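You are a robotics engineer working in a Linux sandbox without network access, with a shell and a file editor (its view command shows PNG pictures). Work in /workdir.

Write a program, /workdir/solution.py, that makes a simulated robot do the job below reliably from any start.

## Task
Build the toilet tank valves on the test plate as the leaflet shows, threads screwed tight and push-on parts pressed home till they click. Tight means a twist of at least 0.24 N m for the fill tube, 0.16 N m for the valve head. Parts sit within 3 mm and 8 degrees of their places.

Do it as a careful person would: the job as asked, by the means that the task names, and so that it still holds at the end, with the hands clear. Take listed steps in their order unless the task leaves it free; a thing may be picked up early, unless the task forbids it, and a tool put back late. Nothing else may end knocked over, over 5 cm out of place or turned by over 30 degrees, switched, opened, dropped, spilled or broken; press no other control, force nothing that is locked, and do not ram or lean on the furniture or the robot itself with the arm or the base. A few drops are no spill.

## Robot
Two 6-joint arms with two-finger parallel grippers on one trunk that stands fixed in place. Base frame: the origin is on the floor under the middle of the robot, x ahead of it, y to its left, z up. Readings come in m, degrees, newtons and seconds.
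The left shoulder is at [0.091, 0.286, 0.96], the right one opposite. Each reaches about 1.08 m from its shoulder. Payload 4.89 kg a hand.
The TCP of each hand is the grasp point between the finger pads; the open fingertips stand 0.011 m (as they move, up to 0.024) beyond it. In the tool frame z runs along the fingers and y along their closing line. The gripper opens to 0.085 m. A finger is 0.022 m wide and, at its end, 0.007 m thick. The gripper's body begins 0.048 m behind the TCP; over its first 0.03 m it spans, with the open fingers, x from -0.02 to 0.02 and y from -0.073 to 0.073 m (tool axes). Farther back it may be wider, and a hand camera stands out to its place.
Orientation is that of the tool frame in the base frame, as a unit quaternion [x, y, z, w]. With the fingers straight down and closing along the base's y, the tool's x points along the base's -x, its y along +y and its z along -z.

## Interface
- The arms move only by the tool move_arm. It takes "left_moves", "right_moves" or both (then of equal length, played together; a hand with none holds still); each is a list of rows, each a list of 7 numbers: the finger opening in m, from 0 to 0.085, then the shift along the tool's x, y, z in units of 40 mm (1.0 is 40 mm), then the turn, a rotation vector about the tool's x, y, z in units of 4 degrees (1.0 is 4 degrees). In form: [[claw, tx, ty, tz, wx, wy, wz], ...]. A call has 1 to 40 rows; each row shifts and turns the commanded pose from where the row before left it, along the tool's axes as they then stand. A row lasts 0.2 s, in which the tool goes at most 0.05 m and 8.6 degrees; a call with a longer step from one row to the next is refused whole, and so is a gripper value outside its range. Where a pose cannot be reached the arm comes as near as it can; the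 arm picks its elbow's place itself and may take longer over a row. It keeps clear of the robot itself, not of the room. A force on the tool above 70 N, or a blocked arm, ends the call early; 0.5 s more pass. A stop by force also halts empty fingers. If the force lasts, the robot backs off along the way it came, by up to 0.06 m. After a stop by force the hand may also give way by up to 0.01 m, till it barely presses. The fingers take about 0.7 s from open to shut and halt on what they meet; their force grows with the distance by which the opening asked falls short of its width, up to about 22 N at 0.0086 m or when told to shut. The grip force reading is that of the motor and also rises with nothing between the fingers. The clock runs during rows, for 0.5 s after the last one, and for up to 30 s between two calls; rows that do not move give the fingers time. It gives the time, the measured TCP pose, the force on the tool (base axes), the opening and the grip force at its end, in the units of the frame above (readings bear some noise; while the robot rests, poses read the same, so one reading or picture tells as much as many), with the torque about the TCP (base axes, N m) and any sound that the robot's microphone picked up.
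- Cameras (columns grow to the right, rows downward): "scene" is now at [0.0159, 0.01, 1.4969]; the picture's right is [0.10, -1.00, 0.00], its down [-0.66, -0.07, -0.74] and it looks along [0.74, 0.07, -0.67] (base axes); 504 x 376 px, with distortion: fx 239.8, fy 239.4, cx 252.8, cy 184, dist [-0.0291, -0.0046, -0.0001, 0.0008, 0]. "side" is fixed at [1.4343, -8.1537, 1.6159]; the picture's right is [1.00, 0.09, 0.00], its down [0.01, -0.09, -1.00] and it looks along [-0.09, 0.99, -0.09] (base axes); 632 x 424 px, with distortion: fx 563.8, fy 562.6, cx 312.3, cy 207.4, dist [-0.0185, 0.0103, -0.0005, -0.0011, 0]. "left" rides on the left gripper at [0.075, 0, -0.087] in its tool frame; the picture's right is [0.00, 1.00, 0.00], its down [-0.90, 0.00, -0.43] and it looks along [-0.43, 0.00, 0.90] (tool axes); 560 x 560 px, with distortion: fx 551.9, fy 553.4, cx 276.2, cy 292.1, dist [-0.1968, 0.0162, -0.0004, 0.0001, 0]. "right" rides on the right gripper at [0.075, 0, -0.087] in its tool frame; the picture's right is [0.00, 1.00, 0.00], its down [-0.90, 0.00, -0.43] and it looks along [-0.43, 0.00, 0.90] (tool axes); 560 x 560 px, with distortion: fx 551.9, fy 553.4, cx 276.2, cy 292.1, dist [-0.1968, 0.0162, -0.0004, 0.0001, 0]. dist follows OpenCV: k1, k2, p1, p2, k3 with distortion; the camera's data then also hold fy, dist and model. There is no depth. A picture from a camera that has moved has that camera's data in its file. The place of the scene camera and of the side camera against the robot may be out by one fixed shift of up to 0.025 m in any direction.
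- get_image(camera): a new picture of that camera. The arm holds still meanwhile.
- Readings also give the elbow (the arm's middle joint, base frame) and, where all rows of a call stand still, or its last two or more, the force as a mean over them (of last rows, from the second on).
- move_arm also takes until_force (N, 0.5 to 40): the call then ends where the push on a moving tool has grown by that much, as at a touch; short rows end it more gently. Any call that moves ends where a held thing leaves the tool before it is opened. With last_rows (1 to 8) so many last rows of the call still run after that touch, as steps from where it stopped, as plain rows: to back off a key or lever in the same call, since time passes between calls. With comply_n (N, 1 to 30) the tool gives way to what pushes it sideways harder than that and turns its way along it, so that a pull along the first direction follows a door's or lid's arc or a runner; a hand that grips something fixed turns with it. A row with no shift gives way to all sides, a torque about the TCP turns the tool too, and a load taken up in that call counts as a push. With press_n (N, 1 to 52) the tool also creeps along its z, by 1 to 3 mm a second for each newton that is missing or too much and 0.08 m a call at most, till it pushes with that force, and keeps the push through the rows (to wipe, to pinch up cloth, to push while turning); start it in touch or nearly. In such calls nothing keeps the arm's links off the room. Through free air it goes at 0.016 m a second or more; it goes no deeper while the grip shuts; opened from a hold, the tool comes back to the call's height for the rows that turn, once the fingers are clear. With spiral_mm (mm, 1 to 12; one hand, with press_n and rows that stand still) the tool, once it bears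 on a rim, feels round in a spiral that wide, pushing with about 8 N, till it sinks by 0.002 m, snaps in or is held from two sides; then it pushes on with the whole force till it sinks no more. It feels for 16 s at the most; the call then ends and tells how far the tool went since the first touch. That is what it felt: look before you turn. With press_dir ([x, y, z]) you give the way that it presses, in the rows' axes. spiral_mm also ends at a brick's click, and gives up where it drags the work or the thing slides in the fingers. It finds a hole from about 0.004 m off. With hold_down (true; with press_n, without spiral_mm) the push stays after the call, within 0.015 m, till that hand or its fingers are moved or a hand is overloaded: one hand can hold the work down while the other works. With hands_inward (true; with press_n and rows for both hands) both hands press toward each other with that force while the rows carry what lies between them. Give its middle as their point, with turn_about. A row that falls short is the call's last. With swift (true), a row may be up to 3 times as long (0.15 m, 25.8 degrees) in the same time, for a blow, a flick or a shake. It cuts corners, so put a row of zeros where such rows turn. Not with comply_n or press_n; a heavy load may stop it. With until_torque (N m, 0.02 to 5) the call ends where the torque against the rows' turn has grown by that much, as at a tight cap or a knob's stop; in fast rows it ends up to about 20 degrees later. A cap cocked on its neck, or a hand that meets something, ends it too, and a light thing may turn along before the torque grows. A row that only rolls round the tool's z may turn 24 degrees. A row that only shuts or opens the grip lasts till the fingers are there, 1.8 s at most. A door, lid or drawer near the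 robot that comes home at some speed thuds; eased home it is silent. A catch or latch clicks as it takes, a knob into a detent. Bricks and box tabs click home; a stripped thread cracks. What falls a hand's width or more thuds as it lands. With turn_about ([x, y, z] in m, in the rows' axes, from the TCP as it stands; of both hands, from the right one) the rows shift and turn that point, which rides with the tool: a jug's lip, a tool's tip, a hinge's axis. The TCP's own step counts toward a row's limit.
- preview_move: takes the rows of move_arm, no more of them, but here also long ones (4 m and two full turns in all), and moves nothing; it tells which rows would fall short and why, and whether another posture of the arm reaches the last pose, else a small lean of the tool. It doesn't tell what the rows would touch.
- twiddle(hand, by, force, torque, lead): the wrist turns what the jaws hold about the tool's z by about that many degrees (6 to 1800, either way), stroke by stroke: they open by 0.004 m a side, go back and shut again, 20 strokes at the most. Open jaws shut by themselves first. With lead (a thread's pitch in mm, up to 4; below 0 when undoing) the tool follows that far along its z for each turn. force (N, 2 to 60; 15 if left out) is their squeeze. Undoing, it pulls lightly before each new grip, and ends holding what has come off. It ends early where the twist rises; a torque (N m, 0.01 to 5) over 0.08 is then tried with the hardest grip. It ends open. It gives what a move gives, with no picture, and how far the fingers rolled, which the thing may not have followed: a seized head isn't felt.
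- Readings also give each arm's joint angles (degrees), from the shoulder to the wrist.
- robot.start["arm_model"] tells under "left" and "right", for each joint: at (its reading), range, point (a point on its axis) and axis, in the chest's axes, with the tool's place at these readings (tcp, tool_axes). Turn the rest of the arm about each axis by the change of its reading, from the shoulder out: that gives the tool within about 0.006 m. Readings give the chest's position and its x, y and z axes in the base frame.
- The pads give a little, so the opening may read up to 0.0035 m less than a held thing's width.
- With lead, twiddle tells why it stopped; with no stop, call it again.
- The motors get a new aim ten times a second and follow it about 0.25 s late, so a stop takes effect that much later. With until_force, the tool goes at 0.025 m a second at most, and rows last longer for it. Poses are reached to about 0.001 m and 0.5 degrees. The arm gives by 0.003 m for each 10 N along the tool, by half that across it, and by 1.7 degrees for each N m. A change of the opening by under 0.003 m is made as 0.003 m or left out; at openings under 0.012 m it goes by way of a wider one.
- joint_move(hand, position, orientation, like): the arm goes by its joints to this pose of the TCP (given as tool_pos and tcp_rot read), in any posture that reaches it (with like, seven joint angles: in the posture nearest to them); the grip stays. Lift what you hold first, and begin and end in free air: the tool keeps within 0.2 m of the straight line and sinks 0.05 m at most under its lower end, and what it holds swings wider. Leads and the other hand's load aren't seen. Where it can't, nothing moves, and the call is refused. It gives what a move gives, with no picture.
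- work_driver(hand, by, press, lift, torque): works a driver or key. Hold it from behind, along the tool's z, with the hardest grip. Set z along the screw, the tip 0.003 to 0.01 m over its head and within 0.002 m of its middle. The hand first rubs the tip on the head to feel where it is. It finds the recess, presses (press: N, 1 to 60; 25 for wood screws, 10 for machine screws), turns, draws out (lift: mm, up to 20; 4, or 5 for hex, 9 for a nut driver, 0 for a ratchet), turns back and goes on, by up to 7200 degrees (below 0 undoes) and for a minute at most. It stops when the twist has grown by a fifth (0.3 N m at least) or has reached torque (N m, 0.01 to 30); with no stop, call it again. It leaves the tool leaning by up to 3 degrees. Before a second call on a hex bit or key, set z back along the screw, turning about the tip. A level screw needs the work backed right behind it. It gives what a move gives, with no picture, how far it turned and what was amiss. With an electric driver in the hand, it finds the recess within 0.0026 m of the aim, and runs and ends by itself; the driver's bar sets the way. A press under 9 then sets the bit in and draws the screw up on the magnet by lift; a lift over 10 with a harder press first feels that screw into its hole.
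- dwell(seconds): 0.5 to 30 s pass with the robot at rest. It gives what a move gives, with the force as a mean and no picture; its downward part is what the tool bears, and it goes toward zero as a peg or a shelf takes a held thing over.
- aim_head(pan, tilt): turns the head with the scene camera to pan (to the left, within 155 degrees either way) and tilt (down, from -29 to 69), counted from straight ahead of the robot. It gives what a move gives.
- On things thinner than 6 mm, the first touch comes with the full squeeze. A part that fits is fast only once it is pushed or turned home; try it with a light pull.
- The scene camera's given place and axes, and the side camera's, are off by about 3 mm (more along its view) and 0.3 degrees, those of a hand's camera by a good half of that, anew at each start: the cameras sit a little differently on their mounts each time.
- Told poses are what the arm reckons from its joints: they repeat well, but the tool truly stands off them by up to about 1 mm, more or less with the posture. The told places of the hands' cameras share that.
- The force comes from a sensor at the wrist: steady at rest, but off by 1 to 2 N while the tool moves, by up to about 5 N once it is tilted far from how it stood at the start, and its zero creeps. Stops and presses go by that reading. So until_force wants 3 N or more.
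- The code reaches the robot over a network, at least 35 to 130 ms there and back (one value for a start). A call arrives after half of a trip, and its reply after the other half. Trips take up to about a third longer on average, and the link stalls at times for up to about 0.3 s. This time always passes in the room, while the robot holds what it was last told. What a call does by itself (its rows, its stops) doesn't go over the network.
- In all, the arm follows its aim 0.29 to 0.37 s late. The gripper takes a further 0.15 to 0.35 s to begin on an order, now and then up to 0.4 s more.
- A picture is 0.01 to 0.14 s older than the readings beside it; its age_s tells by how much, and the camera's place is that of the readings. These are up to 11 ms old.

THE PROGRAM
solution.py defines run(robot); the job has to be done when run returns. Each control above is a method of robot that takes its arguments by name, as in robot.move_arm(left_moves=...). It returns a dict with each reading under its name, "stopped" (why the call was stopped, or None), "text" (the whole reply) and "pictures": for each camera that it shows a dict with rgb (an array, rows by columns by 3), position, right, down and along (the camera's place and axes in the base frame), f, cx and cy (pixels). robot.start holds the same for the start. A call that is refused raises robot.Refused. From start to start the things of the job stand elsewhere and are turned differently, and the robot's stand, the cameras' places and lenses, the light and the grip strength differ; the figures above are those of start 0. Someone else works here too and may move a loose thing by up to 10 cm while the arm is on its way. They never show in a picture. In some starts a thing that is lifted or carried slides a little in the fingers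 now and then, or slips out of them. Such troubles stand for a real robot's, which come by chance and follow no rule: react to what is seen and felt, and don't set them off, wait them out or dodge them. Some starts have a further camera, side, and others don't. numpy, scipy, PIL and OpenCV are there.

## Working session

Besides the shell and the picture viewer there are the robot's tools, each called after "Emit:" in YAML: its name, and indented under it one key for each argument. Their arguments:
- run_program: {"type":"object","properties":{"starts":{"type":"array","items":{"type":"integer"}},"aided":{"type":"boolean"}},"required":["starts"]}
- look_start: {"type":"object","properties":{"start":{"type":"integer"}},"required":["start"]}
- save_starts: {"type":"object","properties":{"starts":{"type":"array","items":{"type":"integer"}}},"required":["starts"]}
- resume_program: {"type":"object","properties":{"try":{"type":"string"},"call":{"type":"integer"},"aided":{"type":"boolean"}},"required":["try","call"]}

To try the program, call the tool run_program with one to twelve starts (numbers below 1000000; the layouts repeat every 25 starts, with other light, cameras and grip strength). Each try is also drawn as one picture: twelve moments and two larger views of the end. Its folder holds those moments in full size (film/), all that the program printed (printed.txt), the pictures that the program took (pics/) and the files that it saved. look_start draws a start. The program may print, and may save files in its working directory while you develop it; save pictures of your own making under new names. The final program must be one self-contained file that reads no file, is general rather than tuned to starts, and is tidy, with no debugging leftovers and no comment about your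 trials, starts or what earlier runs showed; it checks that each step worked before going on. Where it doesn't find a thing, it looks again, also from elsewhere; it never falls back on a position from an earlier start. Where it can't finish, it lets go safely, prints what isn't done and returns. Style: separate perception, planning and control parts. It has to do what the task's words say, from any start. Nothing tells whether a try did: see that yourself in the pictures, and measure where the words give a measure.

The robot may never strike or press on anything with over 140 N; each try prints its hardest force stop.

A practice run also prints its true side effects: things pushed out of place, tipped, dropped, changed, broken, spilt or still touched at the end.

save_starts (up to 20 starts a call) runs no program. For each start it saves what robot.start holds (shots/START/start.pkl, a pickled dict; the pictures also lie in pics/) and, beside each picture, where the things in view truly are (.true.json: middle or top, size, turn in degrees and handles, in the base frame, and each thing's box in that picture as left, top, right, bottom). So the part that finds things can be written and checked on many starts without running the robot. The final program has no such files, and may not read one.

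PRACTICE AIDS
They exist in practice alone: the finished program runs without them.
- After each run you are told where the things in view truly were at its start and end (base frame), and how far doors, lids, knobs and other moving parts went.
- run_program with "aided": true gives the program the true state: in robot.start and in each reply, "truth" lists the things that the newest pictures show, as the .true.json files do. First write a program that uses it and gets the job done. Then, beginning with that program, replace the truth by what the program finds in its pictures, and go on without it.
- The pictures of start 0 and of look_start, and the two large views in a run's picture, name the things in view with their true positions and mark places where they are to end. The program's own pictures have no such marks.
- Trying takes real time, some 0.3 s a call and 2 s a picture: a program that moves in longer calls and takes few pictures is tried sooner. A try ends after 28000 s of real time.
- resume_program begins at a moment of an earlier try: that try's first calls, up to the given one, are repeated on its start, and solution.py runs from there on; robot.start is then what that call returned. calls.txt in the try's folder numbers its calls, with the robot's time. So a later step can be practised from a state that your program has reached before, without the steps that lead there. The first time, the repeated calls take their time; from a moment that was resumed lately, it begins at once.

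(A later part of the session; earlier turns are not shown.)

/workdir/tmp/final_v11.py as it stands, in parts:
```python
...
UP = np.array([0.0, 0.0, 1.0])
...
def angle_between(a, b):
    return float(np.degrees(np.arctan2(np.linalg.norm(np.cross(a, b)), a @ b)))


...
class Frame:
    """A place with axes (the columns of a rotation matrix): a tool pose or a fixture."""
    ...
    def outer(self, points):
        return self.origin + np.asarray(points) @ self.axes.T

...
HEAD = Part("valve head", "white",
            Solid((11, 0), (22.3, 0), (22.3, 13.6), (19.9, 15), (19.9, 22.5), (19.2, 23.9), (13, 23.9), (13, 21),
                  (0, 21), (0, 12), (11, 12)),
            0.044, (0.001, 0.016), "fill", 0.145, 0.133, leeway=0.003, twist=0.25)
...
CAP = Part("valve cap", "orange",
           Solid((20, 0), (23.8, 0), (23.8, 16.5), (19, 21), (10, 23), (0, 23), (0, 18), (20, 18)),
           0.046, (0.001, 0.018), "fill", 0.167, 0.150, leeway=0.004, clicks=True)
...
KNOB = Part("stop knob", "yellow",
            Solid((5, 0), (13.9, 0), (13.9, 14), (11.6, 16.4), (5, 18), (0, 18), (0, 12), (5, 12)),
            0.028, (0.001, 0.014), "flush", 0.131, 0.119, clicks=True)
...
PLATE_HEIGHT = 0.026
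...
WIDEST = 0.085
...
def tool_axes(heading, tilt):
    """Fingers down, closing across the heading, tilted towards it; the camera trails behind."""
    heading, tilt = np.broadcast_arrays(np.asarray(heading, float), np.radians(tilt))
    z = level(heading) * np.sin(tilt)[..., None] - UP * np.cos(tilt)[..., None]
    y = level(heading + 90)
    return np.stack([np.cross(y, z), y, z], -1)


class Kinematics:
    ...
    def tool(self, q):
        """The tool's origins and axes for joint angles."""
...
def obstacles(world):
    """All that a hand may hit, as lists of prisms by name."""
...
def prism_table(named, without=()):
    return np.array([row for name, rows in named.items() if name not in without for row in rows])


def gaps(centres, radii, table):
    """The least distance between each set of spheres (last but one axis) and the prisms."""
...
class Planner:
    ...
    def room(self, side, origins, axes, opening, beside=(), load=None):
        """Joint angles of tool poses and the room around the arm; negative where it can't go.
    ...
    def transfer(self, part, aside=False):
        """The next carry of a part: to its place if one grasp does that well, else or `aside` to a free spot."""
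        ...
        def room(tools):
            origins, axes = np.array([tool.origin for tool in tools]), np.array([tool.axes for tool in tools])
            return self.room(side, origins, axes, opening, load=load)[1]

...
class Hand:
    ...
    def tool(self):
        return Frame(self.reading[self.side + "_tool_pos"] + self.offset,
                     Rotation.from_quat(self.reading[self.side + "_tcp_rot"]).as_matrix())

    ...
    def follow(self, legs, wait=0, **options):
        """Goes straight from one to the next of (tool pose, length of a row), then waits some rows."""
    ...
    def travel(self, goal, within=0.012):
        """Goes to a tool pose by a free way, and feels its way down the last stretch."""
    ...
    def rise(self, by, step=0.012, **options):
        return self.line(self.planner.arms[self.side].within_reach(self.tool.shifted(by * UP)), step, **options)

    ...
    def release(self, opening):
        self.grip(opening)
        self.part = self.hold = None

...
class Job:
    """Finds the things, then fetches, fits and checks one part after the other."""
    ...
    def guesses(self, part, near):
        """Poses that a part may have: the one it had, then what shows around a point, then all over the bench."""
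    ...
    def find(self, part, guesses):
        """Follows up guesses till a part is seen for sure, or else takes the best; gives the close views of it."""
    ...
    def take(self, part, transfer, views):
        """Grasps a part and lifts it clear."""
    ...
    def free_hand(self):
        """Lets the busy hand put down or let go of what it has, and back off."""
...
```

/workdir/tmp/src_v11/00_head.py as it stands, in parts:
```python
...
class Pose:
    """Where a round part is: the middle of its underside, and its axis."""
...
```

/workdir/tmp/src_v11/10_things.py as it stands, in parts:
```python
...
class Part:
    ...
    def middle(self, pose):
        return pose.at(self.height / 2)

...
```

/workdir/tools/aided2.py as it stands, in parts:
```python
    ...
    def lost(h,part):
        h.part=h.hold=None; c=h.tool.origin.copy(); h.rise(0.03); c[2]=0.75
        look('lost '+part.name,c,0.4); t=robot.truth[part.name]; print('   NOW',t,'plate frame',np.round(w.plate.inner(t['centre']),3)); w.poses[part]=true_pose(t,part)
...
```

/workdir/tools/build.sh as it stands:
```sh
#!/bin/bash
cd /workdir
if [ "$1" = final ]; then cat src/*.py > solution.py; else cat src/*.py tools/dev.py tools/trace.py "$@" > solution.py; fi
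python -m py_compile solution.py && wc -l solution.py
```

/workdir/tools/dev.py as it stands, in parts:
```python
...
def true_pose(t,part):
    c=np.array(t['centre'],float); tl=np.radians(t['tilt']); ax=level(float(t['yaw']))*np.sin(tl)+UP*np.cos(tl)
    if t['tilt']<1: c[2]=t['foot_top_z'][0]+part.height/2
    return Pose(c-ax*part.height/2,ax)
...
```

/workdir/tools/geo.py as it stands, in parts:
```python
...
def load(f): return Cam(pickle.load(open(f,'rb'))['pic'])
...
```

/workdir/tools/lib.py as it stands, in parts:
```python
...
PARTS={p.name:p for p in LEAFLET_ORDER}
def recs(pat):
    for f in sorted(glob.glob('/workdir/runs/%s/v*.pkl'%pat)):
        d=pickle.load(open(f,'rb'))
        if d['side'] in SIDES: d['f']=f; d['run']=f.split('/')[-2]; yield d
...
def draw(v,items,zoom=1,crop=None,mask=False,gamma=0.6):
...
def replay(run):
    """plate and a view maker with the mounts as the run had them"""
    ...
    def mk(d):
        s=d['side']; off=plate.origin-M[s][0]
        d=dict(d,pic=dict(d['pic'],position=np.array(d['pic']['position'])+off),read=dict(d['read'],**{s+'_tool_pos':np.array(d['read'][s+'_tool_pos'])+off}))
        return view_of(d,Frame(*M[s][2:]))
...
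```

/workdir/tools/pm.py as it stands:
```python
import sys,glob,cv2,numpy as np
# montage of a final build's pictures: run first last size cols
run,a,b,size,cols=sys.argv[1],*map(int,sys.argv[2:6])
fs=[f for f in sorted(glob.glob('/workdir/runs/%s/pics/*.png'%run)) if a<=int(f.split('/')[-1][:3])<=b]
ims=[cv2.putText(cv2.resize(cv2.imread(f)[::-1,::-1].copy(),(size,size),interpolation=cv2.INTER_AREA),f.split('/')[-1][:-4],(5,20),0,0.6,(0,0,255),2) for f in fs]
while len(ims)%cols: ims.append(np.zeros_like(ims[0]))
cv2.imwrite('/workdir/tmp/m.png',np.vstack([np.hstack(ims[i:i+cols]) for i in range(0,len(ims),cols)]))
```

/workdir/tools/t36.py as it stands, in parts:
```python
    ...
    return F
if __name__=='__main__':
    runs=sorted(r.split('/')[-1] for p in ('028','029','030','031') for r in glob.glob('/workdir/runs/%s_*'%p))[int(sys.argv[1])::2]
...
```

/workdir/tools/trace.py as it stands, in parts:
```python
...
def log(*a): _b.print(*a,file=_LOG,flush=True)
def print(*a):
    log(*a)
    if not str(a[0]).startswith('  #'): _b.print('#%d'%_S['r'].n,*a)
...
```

```bash
cd /workdir; python tools/pm.py 039_start301 230 267 380 5; sed -n '196,232p' runs/039_start301/calls.txt | tr '\n' ';'; grep -l "PUSH from top" runs/0[23]*/log.txt | wc -l; grep -h "PUSH from top" runs/03*/log.txt | sort | uniq -c; grep -l "does not come away" runs/0[23]*/log.txt runs/0[23]*/printed.txt
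```

```text
196 602.3 s get_image;197 607.6 s move_arm;198 611.9 s move_arm;199 611.9 s get_image;200 614.5 s move_arm;201 614.6 s get_image;202 615.8 s move_arm;203 618.9 s move_arm;204 620.3 s move_arm;205 622.5 s move_arm;206 624.4 s move_arm;207 626.3 s move_arm;208 628.1 s move_arm;209 628.1 s get_image;210 632.8 s move_arm;211 632.9 s get_image;212 639.4 s move_arm;213 639.4 s get_image;214 640.5 s move_arm;215 643.5 s move_arm;216 645.0 s move_arm;217 647.1 s move_arm;218 647.1 s get_image;219 651.8 s move_arm;220 655.4 s move_arm;221 655.4 s get_image;222 656.5 s move_arm;223 659.3 s move_arm;224 661.0 s move_arm;225 662.6 s move_arm;226 664.3 s move_arm;227 665.9 s move_arm;228 668.1 s move_arm;229 668.2 s get_image;230 670.1 s move_arm;231 670.2 s get_image;232 676.1 s move_arm;4
      3 PUSH from top stop knob
runs/039_start301/printed.txt
runs/039_start305/printed.txt
```

View /workdir/tmp/m.png

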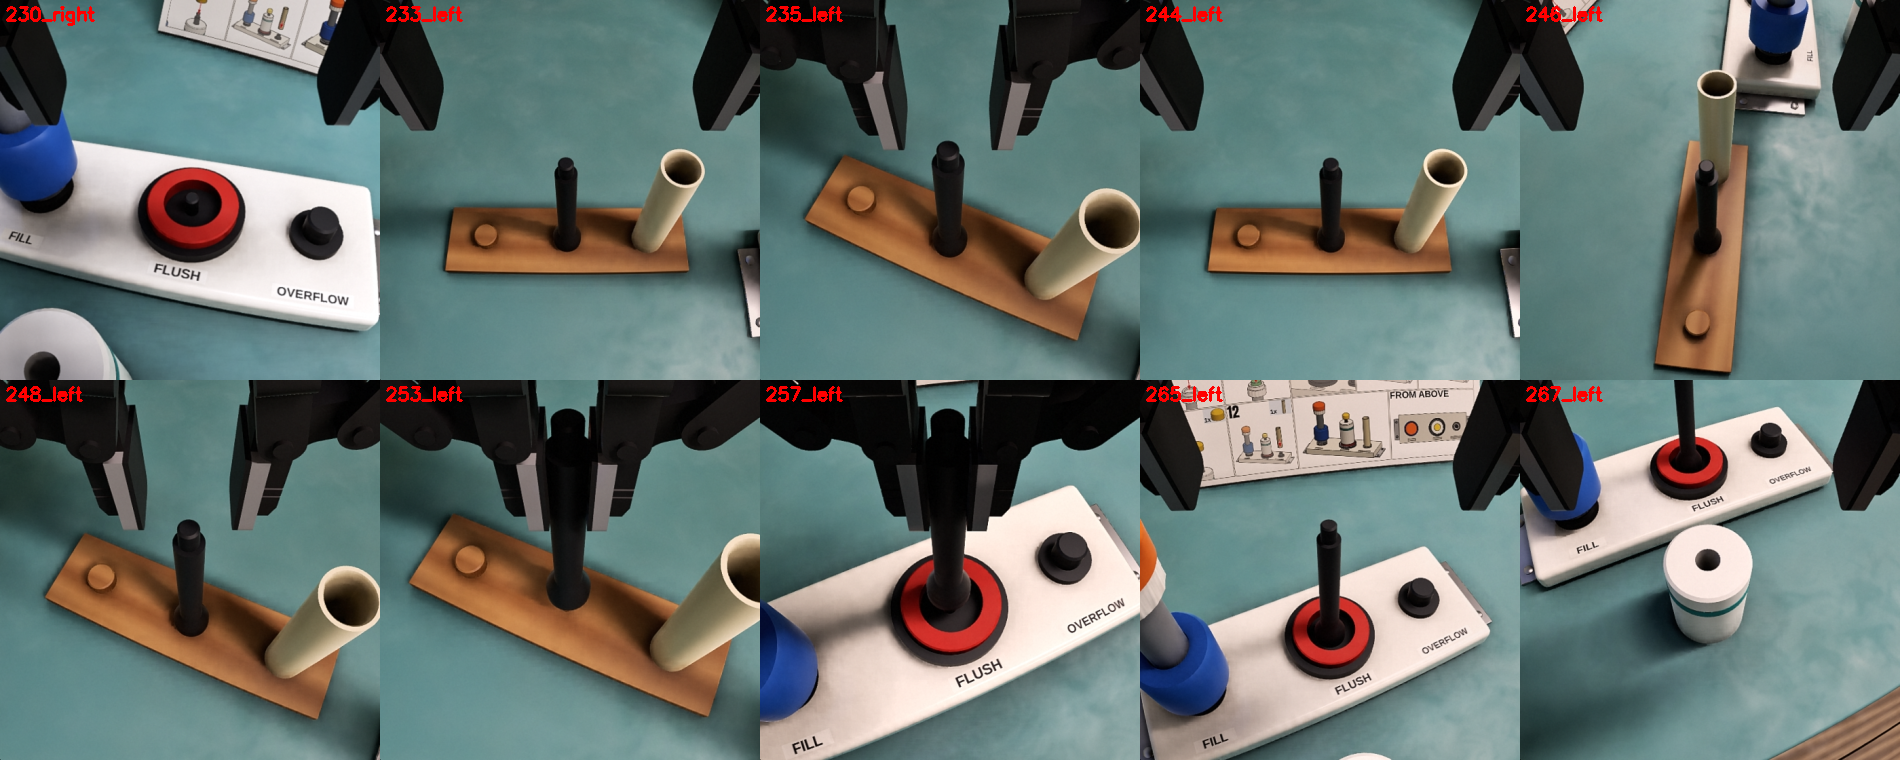

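```bash
cd /workdir; cat > solution.py <<'E'
def run(robot):
    print(robot.start["text"][:1500]); print(robot.start.get("stopped"))
E
```

```text
(no output)
```

Emit:
resume_program:
  try: "039_start301"
  call: 205

```text
start 301: the program ran to its end; ended at 623 s after 0 calls; force stops 0; side effects: tank guide post is still touched; picture: runs/040_start301/film.png
truly, at the start (base frame, m): shank gasket middle [0.706, 0.108, 0.745], turned -75.0 degrees; float cup middle [0.745, 0.243, 0.764], turned -99.0 degrees; valve seal middle [0.615, 0.069, 0.746], turned 75.0 degrees; flush seal middle [0.851, -0.262, 0.745], turned -79.0 degrees; flush canister middle [0.694, 0.001, 0.782], turned -39.0 degrees; fill tube middle [0.658, 0.385, 0.756], turned 72.0 degrees; valve head middle [0.765, 0.337, 0.753], turned 125.0 degrees; valve cap middle [0.997, 0.368, 0.751], turned -49.0 degrees; guide post middle [0.87, 0.3, 0.81], turned -90.0 degrees; stop knob middle [0.657, -0.301, 0.749], turned 162.0 degrees; overflow tube middle [0.87, 0.23, 0.808], turned -90.0 degrees
truly, at the end (base frame, m): shank gasket middle [0.819, 0.075, 0.771], turned -69.0 degrees; float cup middle [0.82, 0.075, 0.812], turned -116.0 degrees; valve seal middle [0.82, 0.074, 0.927], turned 104.0 degrees; flush seal middle [0.819, -0.036, 0.777], turned -55.0 degrees; flush canister middle [0.694, 0.001, 0.782], turned -39.0 degrees; fill tube middle [0.82, 0.075, 0.843], turned 147.0 degrees; valve head middle [0.82, 0.075, 0.912], turned 102.0 degrees; valve cap middle [0.82, 0.075, 0.928], turned -68.0 degrees; guide post middle [0.87, 0.299, 0.811], turned -111.0 degrees; stop knob middle [0.657, -0.301, 0.749], turned 162.0 degrees; overflow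 tube middle [0.87, 0.23, 0.808], turned -90.0 degrees
time: 622.5
left_tool_pos: [0.8695, 0.2996, 0.8848]
left_tcp_rot: [-0.207, 0.978, -0.002, 0.0]
left_ft_force: [-0.2, -0.4, 4.2]
left_torque: [0.09, -0.03, -0.01]
left_width: 0.0089
left_gripper_force: 36.3
left_joint angles: [-1.1, 50.6, 0.0, 54.6, 105.4, 89.7, 22.8]
left_elbow: [0.3889, 0.419, 1.23]
right_tool_pos: [0.4664, -0.3579, 1.1423]
right_tcp_rot: [0.09, 0.996, 0.001, 0.001]
right_ft_force: [0.6, -1.0, 0.5]
right_torque: [0.15, 0.1, 0.02]
right_width: 0.0852
right_gripper_force: 0.1
right_joint angles: [-10.4, -14.2, 0.0, 102.4, 88.4, 89.9, 0.0]
right_elbow: [-0.041, -0.3941, 1.3721]
left joints allow a turn about the tool's z of: [190.0, -150.0]
chest position: [-0.0001, -0.0, 0.96]
chest axes: [[1.0, 0.0, 0.0001], [0.0, 1.0, 0.0], [-0.0001, 0.0, 1.0]]
head pan, tilt: [5.4, 43.5]
stopped in row 7 (left hand): the force on the tool changed by as much as was asked; the commanded pose now lies on the row's line, as far along as the tool got
stopped in row 7 (left hand): the force on the tool changed by as much as was asked; the commanded pose now lies on the row's line, as far along as the tool got
```

```bash
cd /workdir; cp tmp/final_v11.py solution.py; grep -h -A9 "== find guide post" runs/038_start19[0-3]/log.txt | grep "  #" | cut -c1-200
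```

```text
  #205 638s l 12 {'until_force': 6} [0.8679, 0.2516, 0.8578] F [0.3, 0.3, 0.4] Tz 0.01 w 0.0304 0.0  
  #207 641s l 7 {'until_force': 12} [0.8685, 0.2517, 0.887] F [0.2, 0.1, -0.4] Tz 0.0 w 0.0139 40.5  
  #210 649s l 2 {'until_force': 8} [0.8189, -0.0826, 0.9059] F [-0.2, -0.2, -0.3] Tz 0.02 w 0.0139 41.2  
  #213 653s l 15 {'until_force': 4} [0.8189, -0.0832, 0.8857] F [0.1, -0.9, 0.9] Tz 0.01 w 0.0139 40.7 row 12 (left hand): FORCE 
  #234 755s l 12 {'until_force': 6} [0.8655, 0.2016, 0.8557] F [-0.3, -0.1, -0.7] Tz 0.02 w 0.03 0.1  
  #236 759s l 7 {'until_force': 12} [0.8655, 0.2018, 0.885] F [-0.6, -0.4, -1.6] Tz -0.01 w 0.014 45.1  
  #239 766s l 2 {'until_force': 8} [0.8167, -0.1313, 0.9039] F [-0.8, -0.1, -0.7] Tz 0.02 w 0.014 44.6  
  #242 771s l 14 {'until_force': 4} [0.8164, -0.1316, 0.881] F [-1.5, -0.6, 0.0] Tz 0.02 w 0.014 44.8 row 12 (left hand): FORCE 
  #203 650s l 12 {'until_force': 6} [0.8669, 0.2509, 0.8552] F [-0.6, 0.1, 0.1] Tz 0.06 w 0.03 0.1  
  #205 654s l 7 {'until_force': 12} [0.8677, 0.2512, 0.8851] F [-0.6, 0.2, -1.0] Tz 0.02 w 0.0139 42.8  
  #208 661s l 2 {'until_force': 8} [0.8172, -0.0837, 0.9032] F [-0.6, 0.0, 0.1] Tz 0.04 w 0.0139 43.1  
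  #211 666s l 15 {'until_force': 4} [0.817, -0.0836, 0.8807] F [-0.3, -0.3, 1.0] Tz 0.04 w 0.0139 42.6 row 12 (left hand): FORCE 
  #208 663s r 2 {'until_force': 8} [0.8143, 0.1237, 0.9647] F [1.1, 0.4, 1.2] Tz 0.0 w 0.0853 0.0  
  #214 680s l 12 {'until_force': 6} [0.8662, 0.15, 0.8548] F [-0.2, -0.1, 1.1] Tz 0.0 w 0.0299 0.1  
  #216 684s l 7 {'until_force': 12} [0.8664, 0.1499, 0.8854] F [-0.1, 0.4, -0.2] Tz -0.05 w 0.014 30.8  
  #219 692s l 2 {'until_force': 8} [0.8172, -0.183, 0.9028] F [-0.2, 0.7, 1.3] Tz -0.01 w 0.014 31.0  
```

```bash
cd /workdir; md5sum solution.py tmp/final_v11.py; cat > tools/stage_toss.py <<'E'

# ---- staged: small parts are let go over the bench again and again, and found again
def _toss(j,part,hand,rng):
    w=j.world; table=prism_table(obstacles(w),('bench',))
    for _ in range(300):
        at=w.plate.outer([rng.uniform(-0.06,0.06),rng.uniform(-0.38,0.38),-PLATE_HEIGHT+0.01])
        if gaps(at[None],0.0,table)<0.06: continue
        axes=tool_axes(rng.uniform(-120,120),rng.uniform(-45,45)); goal=Frame(at+UP*rng.uniform(0.05,0.10),axes)
        if j.planner.room(hand.side,goal.origin[None],axes[None],WIDEST)[1][0]>0.025: break
    hand.travel(goal); hand.release(min(part.width+0.02,WIDEST)); hand.follow([],wait=8); hand.rise(0.05)
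    w.fallen.add(part); return at
def _build(j):
    w=j.world; rng=np.random.default_rng(int(abs(_S['r'].start['right_tool_pos'][0])*1e4)); near={}; lost=set(); out=[]
    for k in range(16):
        part=(KNOB,KNOB,CAP,KNOB,HEAD,KNOB,CAP,KNOB)[k%8]
        if part in lost: continue
        try:
            views=j.find(part,j.guesses(part,near.get(part,w.plate.origin))); pose=w.poses[part]; t=_S['r'].truth.get(part.name)
            out.append(dict(name=part.name,base=pose.base,axis=pose.axis,truth=t,n=_S['r'].n,views=len(views),fallen=part in w.fallen))
            _pk.dump(out,open('samples.pk','wb'))
            if t:
                off=angle_between(pose.axis,true_pose(t,part).axis)
                log('SAMPLE',part.name,'true tilt',t['tilt'],'found %.0f off %.0f'%(angle_between(pose.axis,UP),off))
                if abs(t['tilt']-angle_between(pose.axis,UP))>15: print('WRONG',part.name,t['tilt'],'%.0f'%angle_between(pose.axis,UP))
            tr=j.planner.transfer(part,aside=True) or j.planner.transfer(part)
            if tr is None: lost.add(part); log('NO GRASP',part.name); continue
            near[part]=_toss(j,part,j.take(part,tr,views),rng)
        except Missing: lost.add(part); print('LOST',part.name,_S['r'].truth.get(part.name,{}).get('centre'))
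        except Trouble as e:
            print(part.name,e); near[part]=j.busy.tool.origin*(1,1,0)+w.bench_z*UP; j.free_hand()
Job.build=_build
E
tools/build.sh tools/stage_toss.py
```

```text
6f44a55d4439e36f518ac4427597e3dd  solution.py
6f44a55d4439e36f518ac4427597e3dd  tmp/final_v11.py
2224 solution.py
```

Emit:
run_program:
  starts: [225,226,227,228,229,230]
  aided: true

```text
start 225: the program ran to its end; ended at 967 s after 356 calls; force stops 0; side effects: none; picture: runs/041_start225/film.png
truly, at the start (base frame, m): shank gasket middle [0.69, -0.226, 0.745], turned -102.0 degrees; float cup middle [1.028, 0.078, 0.764], turned -172.0 degrees; valve seal middle [0.768, 0.26, 0.746], turned -27.0 degrees; flush seal middle [0.762, -0.331, 0.745], turned -142.0 degrees; flush canister middle [0.694, -0.071, 0.782], turned -165.0 degrees; fill tube middle [0.698, 0.077, 0.756], turned 96.0 degrees; valve head middle [0.782, 0.364, 0.753], turned 69.0 degrees; valve cap middle [1.011, 0.235, 0.751], turned -167.0 degrees; guide post middle [0.92, 0.25, 0.81], turned -90.0 degrees; stop knob middle [0.772, -0.055, 0.749], turned 127.0 degrees; overflow tube middle [0.92, 0.18, 0.808], turned -90.0 degrees
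truly, at the end (base frame, m): shank gasket middle [0.69, -0.226, 0.745], turned -102.0 degrees; valve seal middle [0.768, 0.26, 0.746], turned -27.0 degrees; flush seal middle [0.762, -0.331, 0.745], turned -142.0 degrees; valve cap middle [0.831, 0.198, 0.751], turned -39.0 degrees; overflow tube middle [0.92, 0.18, 0.808], turned -90.0 degrees
#356 END 967s

start 226: the program ran to its end; ended at 709 s after 266 calls; force stops 0; side effects: none; picture: runs/041_start226/film.png
truly, at the start (base frame, m): shank gasket middle [0.706, 0.108, 0.745], turned -75.0 degrees; float cup middle [0.745, 0.243, 0.764], turned -99.0 degrees; valve seal middle [0.615, 0.069, 0.746], turned 75.0 degrees; flush seal middle [0.851, -0.262, 0.745], turned -79.0 degrees; flush canister middle [0.694, 0.001, 0.782], turned -39.0 degrees; fill tube middle [0.658, 0.385, 0.756], turned 72.0 degrees; valve head middle [0.765, 0.337, 0.753], turned 125.0 degrees; valve cap middle [0.997, 0.368, 0.751], turned -49.0 degrees; guide post middle [0.87, 0.3, 0.81], turned -90.0 degrees; stop knob middle [0.657, -0.301, 0.749], turned 162.0 degrees; overflow tube middle [0.87, 0.23, 0.808], turned -90.0 degrees
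truly, at the end (base frame, m): shank gasket middle [0.706, 0.108, 0.745], turned -75.0 degrees; float cup middle [0.745, 0.243, 0.764], turned -99.0 degrees; valve seal middle [0.615, 0.069, 0.746], turned 75.0 degrees; flush seal middle [0.851, -0.262, 0.745], turned -79.0 degrees; flush canister middle [0.694, 0.001, 0.782], turned -39.0 degrees; fill tube middle [0.658, 0.385, 0.756], turned 72.0 degrees; valve head middle [0.767, 0.357, 0.753], turned 161.0 degrees; valve cap middle [0.875, -0.373, 0.751], turned 56.0 degrees; guide post middle [0.87, 0.3, 0.81], turned -90.0 degrees; stop knob middle [0.808, -0.366, 0.749], turned -115.0 degrees; overflow tube middle [0.87, 0.23, 0.808], turned -90.0 degrees
#87 valve cap the left hand fell short of where it was sent
#207 LOST stop knob [0.808, -0.366, 0.749]
#266 END 709s

start 227: the program ran to its end; ended at 765 s after 317 calls; force stops 0; side effects: none; picture: runs/041_start227/film.png
truly, at the start (base frame, m): shank gasket middle [0.766, 0.112, 0.745], turned -22.0 degrees; float cup middle [0.685, -0.031, 0.764], turned 39.0 degrees; valve seal middle [0.704, 0.088, 0.746], turned -170.0 degrees; flush seal middle [0.649, -0.345, 0.745], turned 41.0 degrees; flush canister middle [0.946, -0.105, 0.782], turned 168.0 degrees; fill tube middle [0.743, 0.312, 0.756], turned 47.0 degrees; valve head middle [0.639, 0.085, 0.753], turned -41.0 degrees; valve cap middle [0.691, 0.198, 0.751], turned -98.0 degrees; guide post middle [0.87, 0.2, 0.81], turned -90.0 degrees; stop knob middle [0.971, -0.366, 0.749], turned -9.0 degrees; overflow tube middle [0.87, 0.13, 0.808], turned -90.0 degrees
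truly, at the end (base frame, m): shank gasket middle [0.766, 0.112, 0.745], turned -22.0 degrees; float cup middle [0.685, -0.031, 0.764], turned 39.0 degrees; valve seal middle [0.704, 0.088, 0.746], turned -170.0 degrees; flush seal middle [0.649, -0.345, 0.745], turned 41.0 degrees; flush canister middle [0.946, -0.105, 0.782], turned 168.0 degrees; fill tube middle [0.743, 0.312, 0.756], turned 47.0 degrees; valve head middle [0.785, 0.189, 0.753], turned -96.0 degrees; valve cap middle [0.874, -0.5, 0.751], turned 101.0 degrees; guide post middle [0.87, 0.2, 0.81], turned -90.0 degrees; stop knob middle [0.78, -0.354, 0.749], turned -125.0 degrees; overflow tube middle [0.87, 0.13, 0.808], turned -90.0 degrees
#41 stop knob it is no longer where it was
#317 END 764s

start 228: the program ran to its end; ended at 784 s after 318 calls; force stops 0; side effects: none; picture: runs/041_start228/film.png
truly, at the start (base frame, m): shank gasket middle [0.699, 0.322, 0.745], turned -113.0 degrees; float cup middle [0.43, 0.48, 0.764], turned -165.0 degrees; valve seal middle [0.381, 0.599, 0.746], turned 70.0 degrees; flush seal middle [0.525, 0.384, 0.745], turned -143.0 degrees; flush canister middle [0.779, 0.112, 0.782], turned 75.0 degrees; fill tube middle [0.545, 0.532, 0.756], turned 19.0 degrees; valve head middle [0.462, 0.632, 0.753], turned 125.0 degrees; valve cap middle [0.714, 0.612, 0.751], turned -27.0 degrees; guide post middle [0.544, 0.686, 0.81], turned -45.0 degrees; stop knob middle [0.949, 0.294, 0.749], turned 130.0 degrees; overflow tube middle [0.594, 0.636, 0.808], turned -45.0 degrees
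truly, at the end (base frame, m): shank gasket middle [0.699, 0.322, 0.745], turned -113.0 degrees; float cup middle [0.43, 0.48, 0.764], turned -165.0 degrees; valve seal middle [0.381, 0.599, 0.746], turned 70.0 degrees; flush seal middle [0.525, 0.384, 0.745], turned -143.0 degrees; flush canister middle [0.779, 0.112, 0.782], turned 75.0 degrees; fill tube middle [0.545, 0.532, 0.756], turned 19.0 degrees; valve head middle [0.963, 0.194, 0.753], turned -87.0 degrees; valve cap middle [0.93, 0.198, 0.764], turned -23.0 degrees; guide post middle [0.544, 0.686, 0.81], turned -45.0 degrees; stop knob middle [0.971, 0.134, 0.749], turned 108.0 degrees; overflow tube middle [0.594, 0.636, 0.808], turned -45.0 degrees
#99 stop knob the fingers met something on their way down
#127 stop knob the fingers met something on their way down
#318 END 784s

start 229: the program ran to its end; ended at 651 s after 246 calls; force stops 0; side effects: none; picture: runs/041_start229/film.png
truly, at the start (base frame, m): shank gasket middle [0.817, 0.425, 0.745], turned -166.0 degrees; float cup middle [0.729, 0.12, 0.764], turned 60.0 degrees; valve seal middle [0.688, 0.289, 0.746], turned -60.0 degrees; flush seal middle [0.833, -0.318, 0.745], turned -11.0 degrees; flush canister middle [0.749, -0.087, 0.782], turned 17.0 degrees; fill tube middle [0.985, 0.122, 0.756], turned -90.0 degrees; valve head middle [0.688, -0.003, 0.753], turned -86.0 degrees; valve cap middle [1.027, 0.397, 0.751], turned -61.0 degrees; guide post middle [0.92, 0.25, 0.81], turned -90.0 degrees; stop knob middle [0.756, -0.272, 0.749], turned -140.0 degrees; overflow tube middle [0.92, 0.18, 0.808], turned -90.0 degrees
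truly, at the end (base frame, m): shank gasket middle [0.817, 0.425, 0.745], turned -166.0 degrees; float cup middle [0.729, 0.12, 0.764], turned 60.0 degrees; valve seal middle [0.688, 0.289, 0.746], turned -60.0 degrees; flush seal middle [0.833, -0.318, 0.745], turned -11.0 degrees; flush canister middle [0.749, -0.087, 0.782], turned 17.0 degrees; fill tube middle [0.985, 0.122, 0.756], turned -90.0 degrees; valve head middle [0.838, -0.452, 0.753], turned -144.0 degrees; valve cap middle [0.914, -0.4, 0.751], turned 123.0 degrees; guide post middle [0.92, 0.25, 0.81], turned -90.0 degrees; stop knob middle [0.881, -0.353, 0.749], turned -126.0 degrees; overflow tube middle [0.92, 0.18, 0.808], turned -90.0 degrees
#97 WRONG stop knob 131 57
#118 valve head it is no longer where it was
#143 NOTICE valve head [-92.1  86.8 -26. ] [-182.1   66.4  -26. ] err [ 0.7 -0.1 -0.3] tilt 0
#246 END 651s

start 230: the program ran to its end; ended at 844 s after 335 calls; force stops 0; side effects: none; picture: runs/041_start230/film.png
truly, at the start (base frame, m): shank gasket middle [0.7, 0.372, 0.745], turned -130.0 degrees; float cup middle [0.799, 0.347, 0.764], turned 48.0 degrees; valve seal middle [0.802, 0.138, 0.746], turned 156.0 degrees; flush seal middle [0.708, -0.112, 0.745], turned 75.0 degrees; flush canister middle [0.758, 0.028, 0.782], turned 176.0 degrees; fill tube middle [0.69, 0.151, 0.756], turned 109.0 degrees; valve head middle [1.026, 0.4, 0.753], turned -14.0 degrees; valve cap middle [0.837, 0.232, 0.751], turned -153.0 degrees; guide post middle [0.92, 0.25, 0.81], turned -90.0 degrees; stop knob middle [0.984, -0.15, 0.749], turned 156.0 degrees; overflow tube middle [0.92, 0.18, 0.808], turned -90.0 degrees
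truly, at the end (base frame, m): shank gasket middle [0.7, 0.372, 0.745], turned -130.0 degrees; float cup middle [0.799, 0.347, 0.764], turned 48.0 degrees; valve seal middle [0.801, 0.137, 0.746], turned 156.0 degrees; flush seal middle [0.708, -0.112, 0.745], turned 75.0 degrees; flush canister middle [0.76, 0.029, 0.782], turned 175.0 degrees; fill tube middle [0.64, 0.131, 0.756], turned -140.0 degrees; valve head middle [0.731, 0.211, 0.762], turned -90.0 degrees; valve cap middle [0.97, -0.475, 0.751], turned -128.0 degrees; guide post middle [0.92, 0.25, 0.81], turned -90.0 degrees; stop knob middle [0.887, -0.407, 0.749], turned -52.0 degrees; overflow tube middle [0.92, 0.18, 0.808], turned -90.0 degrees
#63 stop knob it is no longer where it was
#142 NOTICE fill tube [-209.7  136.9   -6.6] [-157.5  157.4   -9. ] err [1.6 0.7 1.4] tilt 93
#164 WRONG stop knob 12 43
#183 WRONG stop knob 12 88
#202 WRONG stop knob 12 81
#241 WRONG stop knob 12 48
#269 valve head no free way for the left hand
#335 END 844s
```

```bash
cd /workdir; cp tmp/final_v11.py solution.py; grep -h SAMPLE runs/041*/log.txt | awk '{print $2,$3,"tilt",$6,"found",$8,"off",$10}' | sort | uniq -c; grep -A60 "== find stop knob #1[4-9]" runs/041_start226/log.txt | grep -v "  #" | tail -42 | cut -c1-200
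```

```text
     24 stop knob tilt 0 found 0 off 0
      1 stop knob tilt 12 found 43 off 51
      1 stop knob tilt 12 found 48 off 47
      1 stop knob tilt 12 found 81 off 91
      1 stop knob tilt 12 found 88 off 94
      1 stop knob tilt 131 found 57 off 138
      1 stop knob tilt 180 found 177 off 3
     17 stop knob tilt 180 found 180 off 0
      1 stop knob tilt 87 found 83 off 170
      1 stop knob tilt 87 found 86 off 85
      1 stop knob tilt 90 found 90 off 90
     16 valve cap tilt 0 found 0 off 0
      8 valve cap tilt 180 found 180 off 0
     10 valve head tilt 0 found 0 off 0
      2 valve head tilt 180 found 180 off 0
== find stop knob #167
 seated 0.00 [0. 0. 0.] err [ 12.7 330.9 144. ] tilt 0
 seated 0.00 [0. 0. 0.] err [ 12.7 330.9 144. ] tilt 0
 locate 0.00 1 (array([ -10.9, -354.8,  -10.7]), array([-94.6, -10.6,  30.6])) err [-7.5 -9.8  8. ] tilt 0
 locate 0.00 1 (array([ -12.2, -352.2,  -10.6]), array([-94.6, -10.4,  30.7])) err [-8.7 -7.2  8.2] tilt 0
 locate 0.00 1 (array([  -8.4, -357.1,  -21.1]), array([-43.3, -14.5,  89. ])) err [ -0.3 -12.5   2.9] tilt 0
 locate 0.00 1 (array([ -10.2, -359.6,  -21.5]), array([-43.3, -14.6,  89. ])) err [ -2.1 -14.9   2.6] tilt 0
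 seated 0.00 [0. 0. 0.] err [ 12.7 330.9 144. ] tilt 0
LOST stop knob [0.808, -0.366, 0.749]
== find valve cap #207
 locate 0.94 1 (array([ -11.7, -349. ,  -26. ]), array([ -0.,  -0., 100.])) err [ 0.3 -0.1 -0.5] tilt 0
 locate 0.94 2 (array([ -11.5, -349. ,  -26. ]), array([  0.,  -0., 100.])) err [ 0.5 -0.1 -0.5] tilt 0
 found 2 views score 0.94 [ -11.5 -349.   -26. ] [  0.  -0. 100.] err [ 0.5 -0.1 -0.5] tilt 0
SAMPLE valve cap true tilt 0 found 0 off 0
 take right tilt 0 h 2 x 0 d 0 open 62 spot (array([ -40., -340.,  -26.]), array([  0.,   0., 100.])) cost 1.6
 held 0.96 moved [0.2 0.1 0.2] 0.0 err [ 0.8 -0.5 -1.5] tilt 0
== find valve head #226
 locate 0.87 1 (array([-39. , 344.9, -26. ]), array([ -0.,  -0., 100.])) err [ 1.4 -0.1 -2. ] tilt 0
 locate 0.87 2 (array([-39.1, 345. , -26. ]), array([ -0.,  -0., 100.])) err [ 1.3 -0.  -2. ] tilt 0
 found 2 views score 0.86 [-39.1 345.  -26. ] [ -0.  -0. 100.] err [ 1.3 -0.  -2. ] tilt 0
SAMPLE valve head true tilt 0 found 0 off 0
 take left tilt 0 h 2 x 0 d 0 open 60 spot (array([-60., 380., -26.]), array([  0.,   0., 100.])) cost 1.3
 held 0.92 moved [-0.5 -0.2 -0.3] 0.0 err [ 1.9  0.7 -1.8] tilt 0
== find valve cap #245
 locate 0.81 1 (array([-107. , -310.2,   -3. ]), array([  -0.,   -0., -100.])) err [ 0.1 -0.  -0.5] tilt 180
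 locate 0.78 2 (array([-106.8, -310. ,   -3. ]), array([  -0.,    0., -100.])) err [ 0.2  0.2 -0.5] tilt 180
 found 2 views score 0.79 [-106.8 -310.    -3. ] [  -0.    0. -100.] err [ 0.2  0.2 -0.5] tilt 180
SAMPLE valve cap true tilt 180 found 180 off 0
 take right tilt 130 h 18 x -6 d 0 open 62 spot (array([-180. , -368.5,   -2.2]), array([  -0., -100.,    0.])) cost 2.4
 held 0.77 moved [0.7 0.1 0.8] 0.1 err [ 0.1  0.1 -1.6] tilt 179
END 709s
```

```bash
cd /workdir; sed -n '/== find stop knob #1[45]/,/#26[0-9]/p' runs/041_start230/log.txt | grep -v "  #.*until_force" | head -70 | cut -c1-190
```

```text
== find stop knob #157
 locate 0.87 1 (array([ -38.5, -174.3,  -17.6]), array([-64. ,  24.7,  72.7])) 
 locate 0.73 2 (array([ -37.4, -174.5,  -20.3]), array([-63.9,  25.2,  72.7])) 
 found 2 views score 0.73 [ -37.4 -174.5  -20.3] [-63.9  25.2  72.7] 
SAMPLE stop knob true tilt 12 found 43 off 51
WRONG stop knob 12 43
 take right tilt -58 h 6 x -6 d 0 open 38 spot (array([ -60., -240.,  -26.]), array([  0.,   0., 100.])) cost 4.4
 held 0.82 moved [-0.1 -0.  -0. ] 0.0 
== find stop knob #177
 locate 0.93 1 (array([ 108.1, -310. ,  -12. ]), array([-97.1,  23.8,   2.6])) 
 locate 0.91 2 (array([ 108.7, -310.1,  -13.3]), array([-96.2,  26.9,   4.1])) 
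 found 2 views score 0.92 [ 108.7 -310.1  -13.3] [-96.2  26.9   4.1] 
SAMPLE stop knob true tilt 12 found 88 off 94
WRONG stop knob 12 88
 take right tilt -50 h 5 x -6 d 0 open 44 spot (array([ -20., -300.,  -26.]), array([  0.,   0., 100.])) cost 2.5
 held 0.53 moved [-0.3 -0.  -0.2] 0.0 
== find stop knob #196
 locate 0.65 1 (array([ -38. , -281.4,  -10.9]), array([41.5, 89.6, 15.9])) 
 locate 0.74 2 (array([ -37. , -281.6,  -12.5]), array([40.7, 90.1, 15. ])) 
 found 2 views score 0.74 [ -37.  -281.6  -12.5] [40.7 90.1 15. ] 
SAMPLE stop knob true tilt 12 found 81 off 91
WRONG stop knob 12 81
 take right tilt -50 h 5 x -6 d 0 open 44 spot (array([ -20., -300.,  -26.]), array([  0.,   0., 100.])) cost 2.3
 held 1.00 moved [-0.2  0.1 -0.2] 0.1 
== find valve cap #214
 locate 0.84 1 (array([-52.7, 327. ,  -3. ]), array([  -0.,   -0., -100.])) 
 locate 0.86 2 (array([-52.6, 327.1,  -3. ]), array([  -0.,   -0., -100.])) 
 found 2 views score 0.86 [-52.6 327.1  -3. ] [  -0.   -0. -100.] 
SAMPLE valve cap true tilt 180 found 180 off 0
 take left tilt 130 h 18 x -6 d 0 open 62 spot (array([-140. ,  311.5,   -2.2]), array([  -0., -100.,    0.])) cost 3.0
 held 0.89 moved [0.2 0.3 0.3] 0.1 
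== find stop knob #234
 locate 1.00 1 (array([  31.9, -312.8,  -11.1]), array([-75. , -33.2,  57.2])) 
 locate 0.96 2 (array([  33.6, -313.5,  -16.1]), array([-67.2, -32. ,  66.8])) 
 found 2 views score 0.97 [  33.6 -313.5  -16.1] [-67.2 -32.   66.8] 
SAMPLE stop knob true tilt 12 found 48 off 47
WRONG stop knob 12 48
 take right tilt 0 h 2 x 0 d 0 open 44 spot (array([ -20., -300.,  -26.]), array([  0.,   0., 100.])) cost 1.5
 held 0.99 moved [-0.6  0.  -0.5] 0.0 
  #252 634s r 1  [0.8287, -0.3652, 0.8494] F [2.4, 1.7, -0.2] Tz -0.18 w 0.0477 0.1  ['heard: thud']
== find valve head #254
 locate 0.83 1 (array([-198. ,  296.6,   -2.1]), array([   0.,    0., -100.])) 
 locate 0.78 2 (array([-197.9,  296.5,   -2.1]), array([   0.,   -0., -100.])) 
 found 2 views score 0.78 [-197.9  296.5   -2.1] [   0.   -0. -100.] 
SAMPLE valve head true tilt 180 found 180 off 0
 take left tilt 130 h 19 x -6 d 0 open 60 spot (array([-180. , -168.1,   -3.7]), array([  -0., -100.,    0.])) cost 3.2
```

```bash
cd /workdir; cat > tools/t45.py <<'E'
from lib import *
def samples(pat):
    for f in sorted(glob.glob('/workdir/runs/%s/samples.pk'%pat)):
        run=f.split('/')[-2]; plate,mk=replay(run); ds=list(recs(run))
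        for s in pickle.load(open(f,'rb')):
            vs=[d for d in ds if d['tag']=='close '+s['name'] and int(d['f'][-7:-4])<=s['n']][-s['views']:]
            nxt=[d for d in ds if int(d['f'][-7:-4])>s['n']][:2]
            yield run,s,PARTS[s['name']],Pose(s['base'],s['axis']),[mk(d) for d in vs],[mk(d) for d in nxt if d['tag'].startswith(('hover','lifted'))],plate
if __name__=='__main__':
    rows=[]
    for run,s,part,pose,vs,nx,plate in samples(sys.argv[1]):
        if abs(pose.axis[2])>0.99: continue
        ims=[draw(v,it,2,(part.middle(pose),45),gamma=0.8) for v in vs[:2] for it in ([],[(part.solid,pose)])]
        while len(ims)<4: ims.append(ims[0]*0)
        cv2.putText(ims[0],'%s %d t%.0f'%(run[-3:],s['n'],angle_between(pose.axis,UP)),(3,14),0,0.5,(0,0,255),1)
        rows.append(np.hstack(ims))
    if len(rows)%2: rows.append(rows[0]*0)
    cv2.imwrite('/workdir/tmp/m.png',np.vstack([np.hstack(rows[i:i+2]) for i in range(0,len(rows),2)]))
E
python tools/t45.py '041*'
```

```text
(no output)
```

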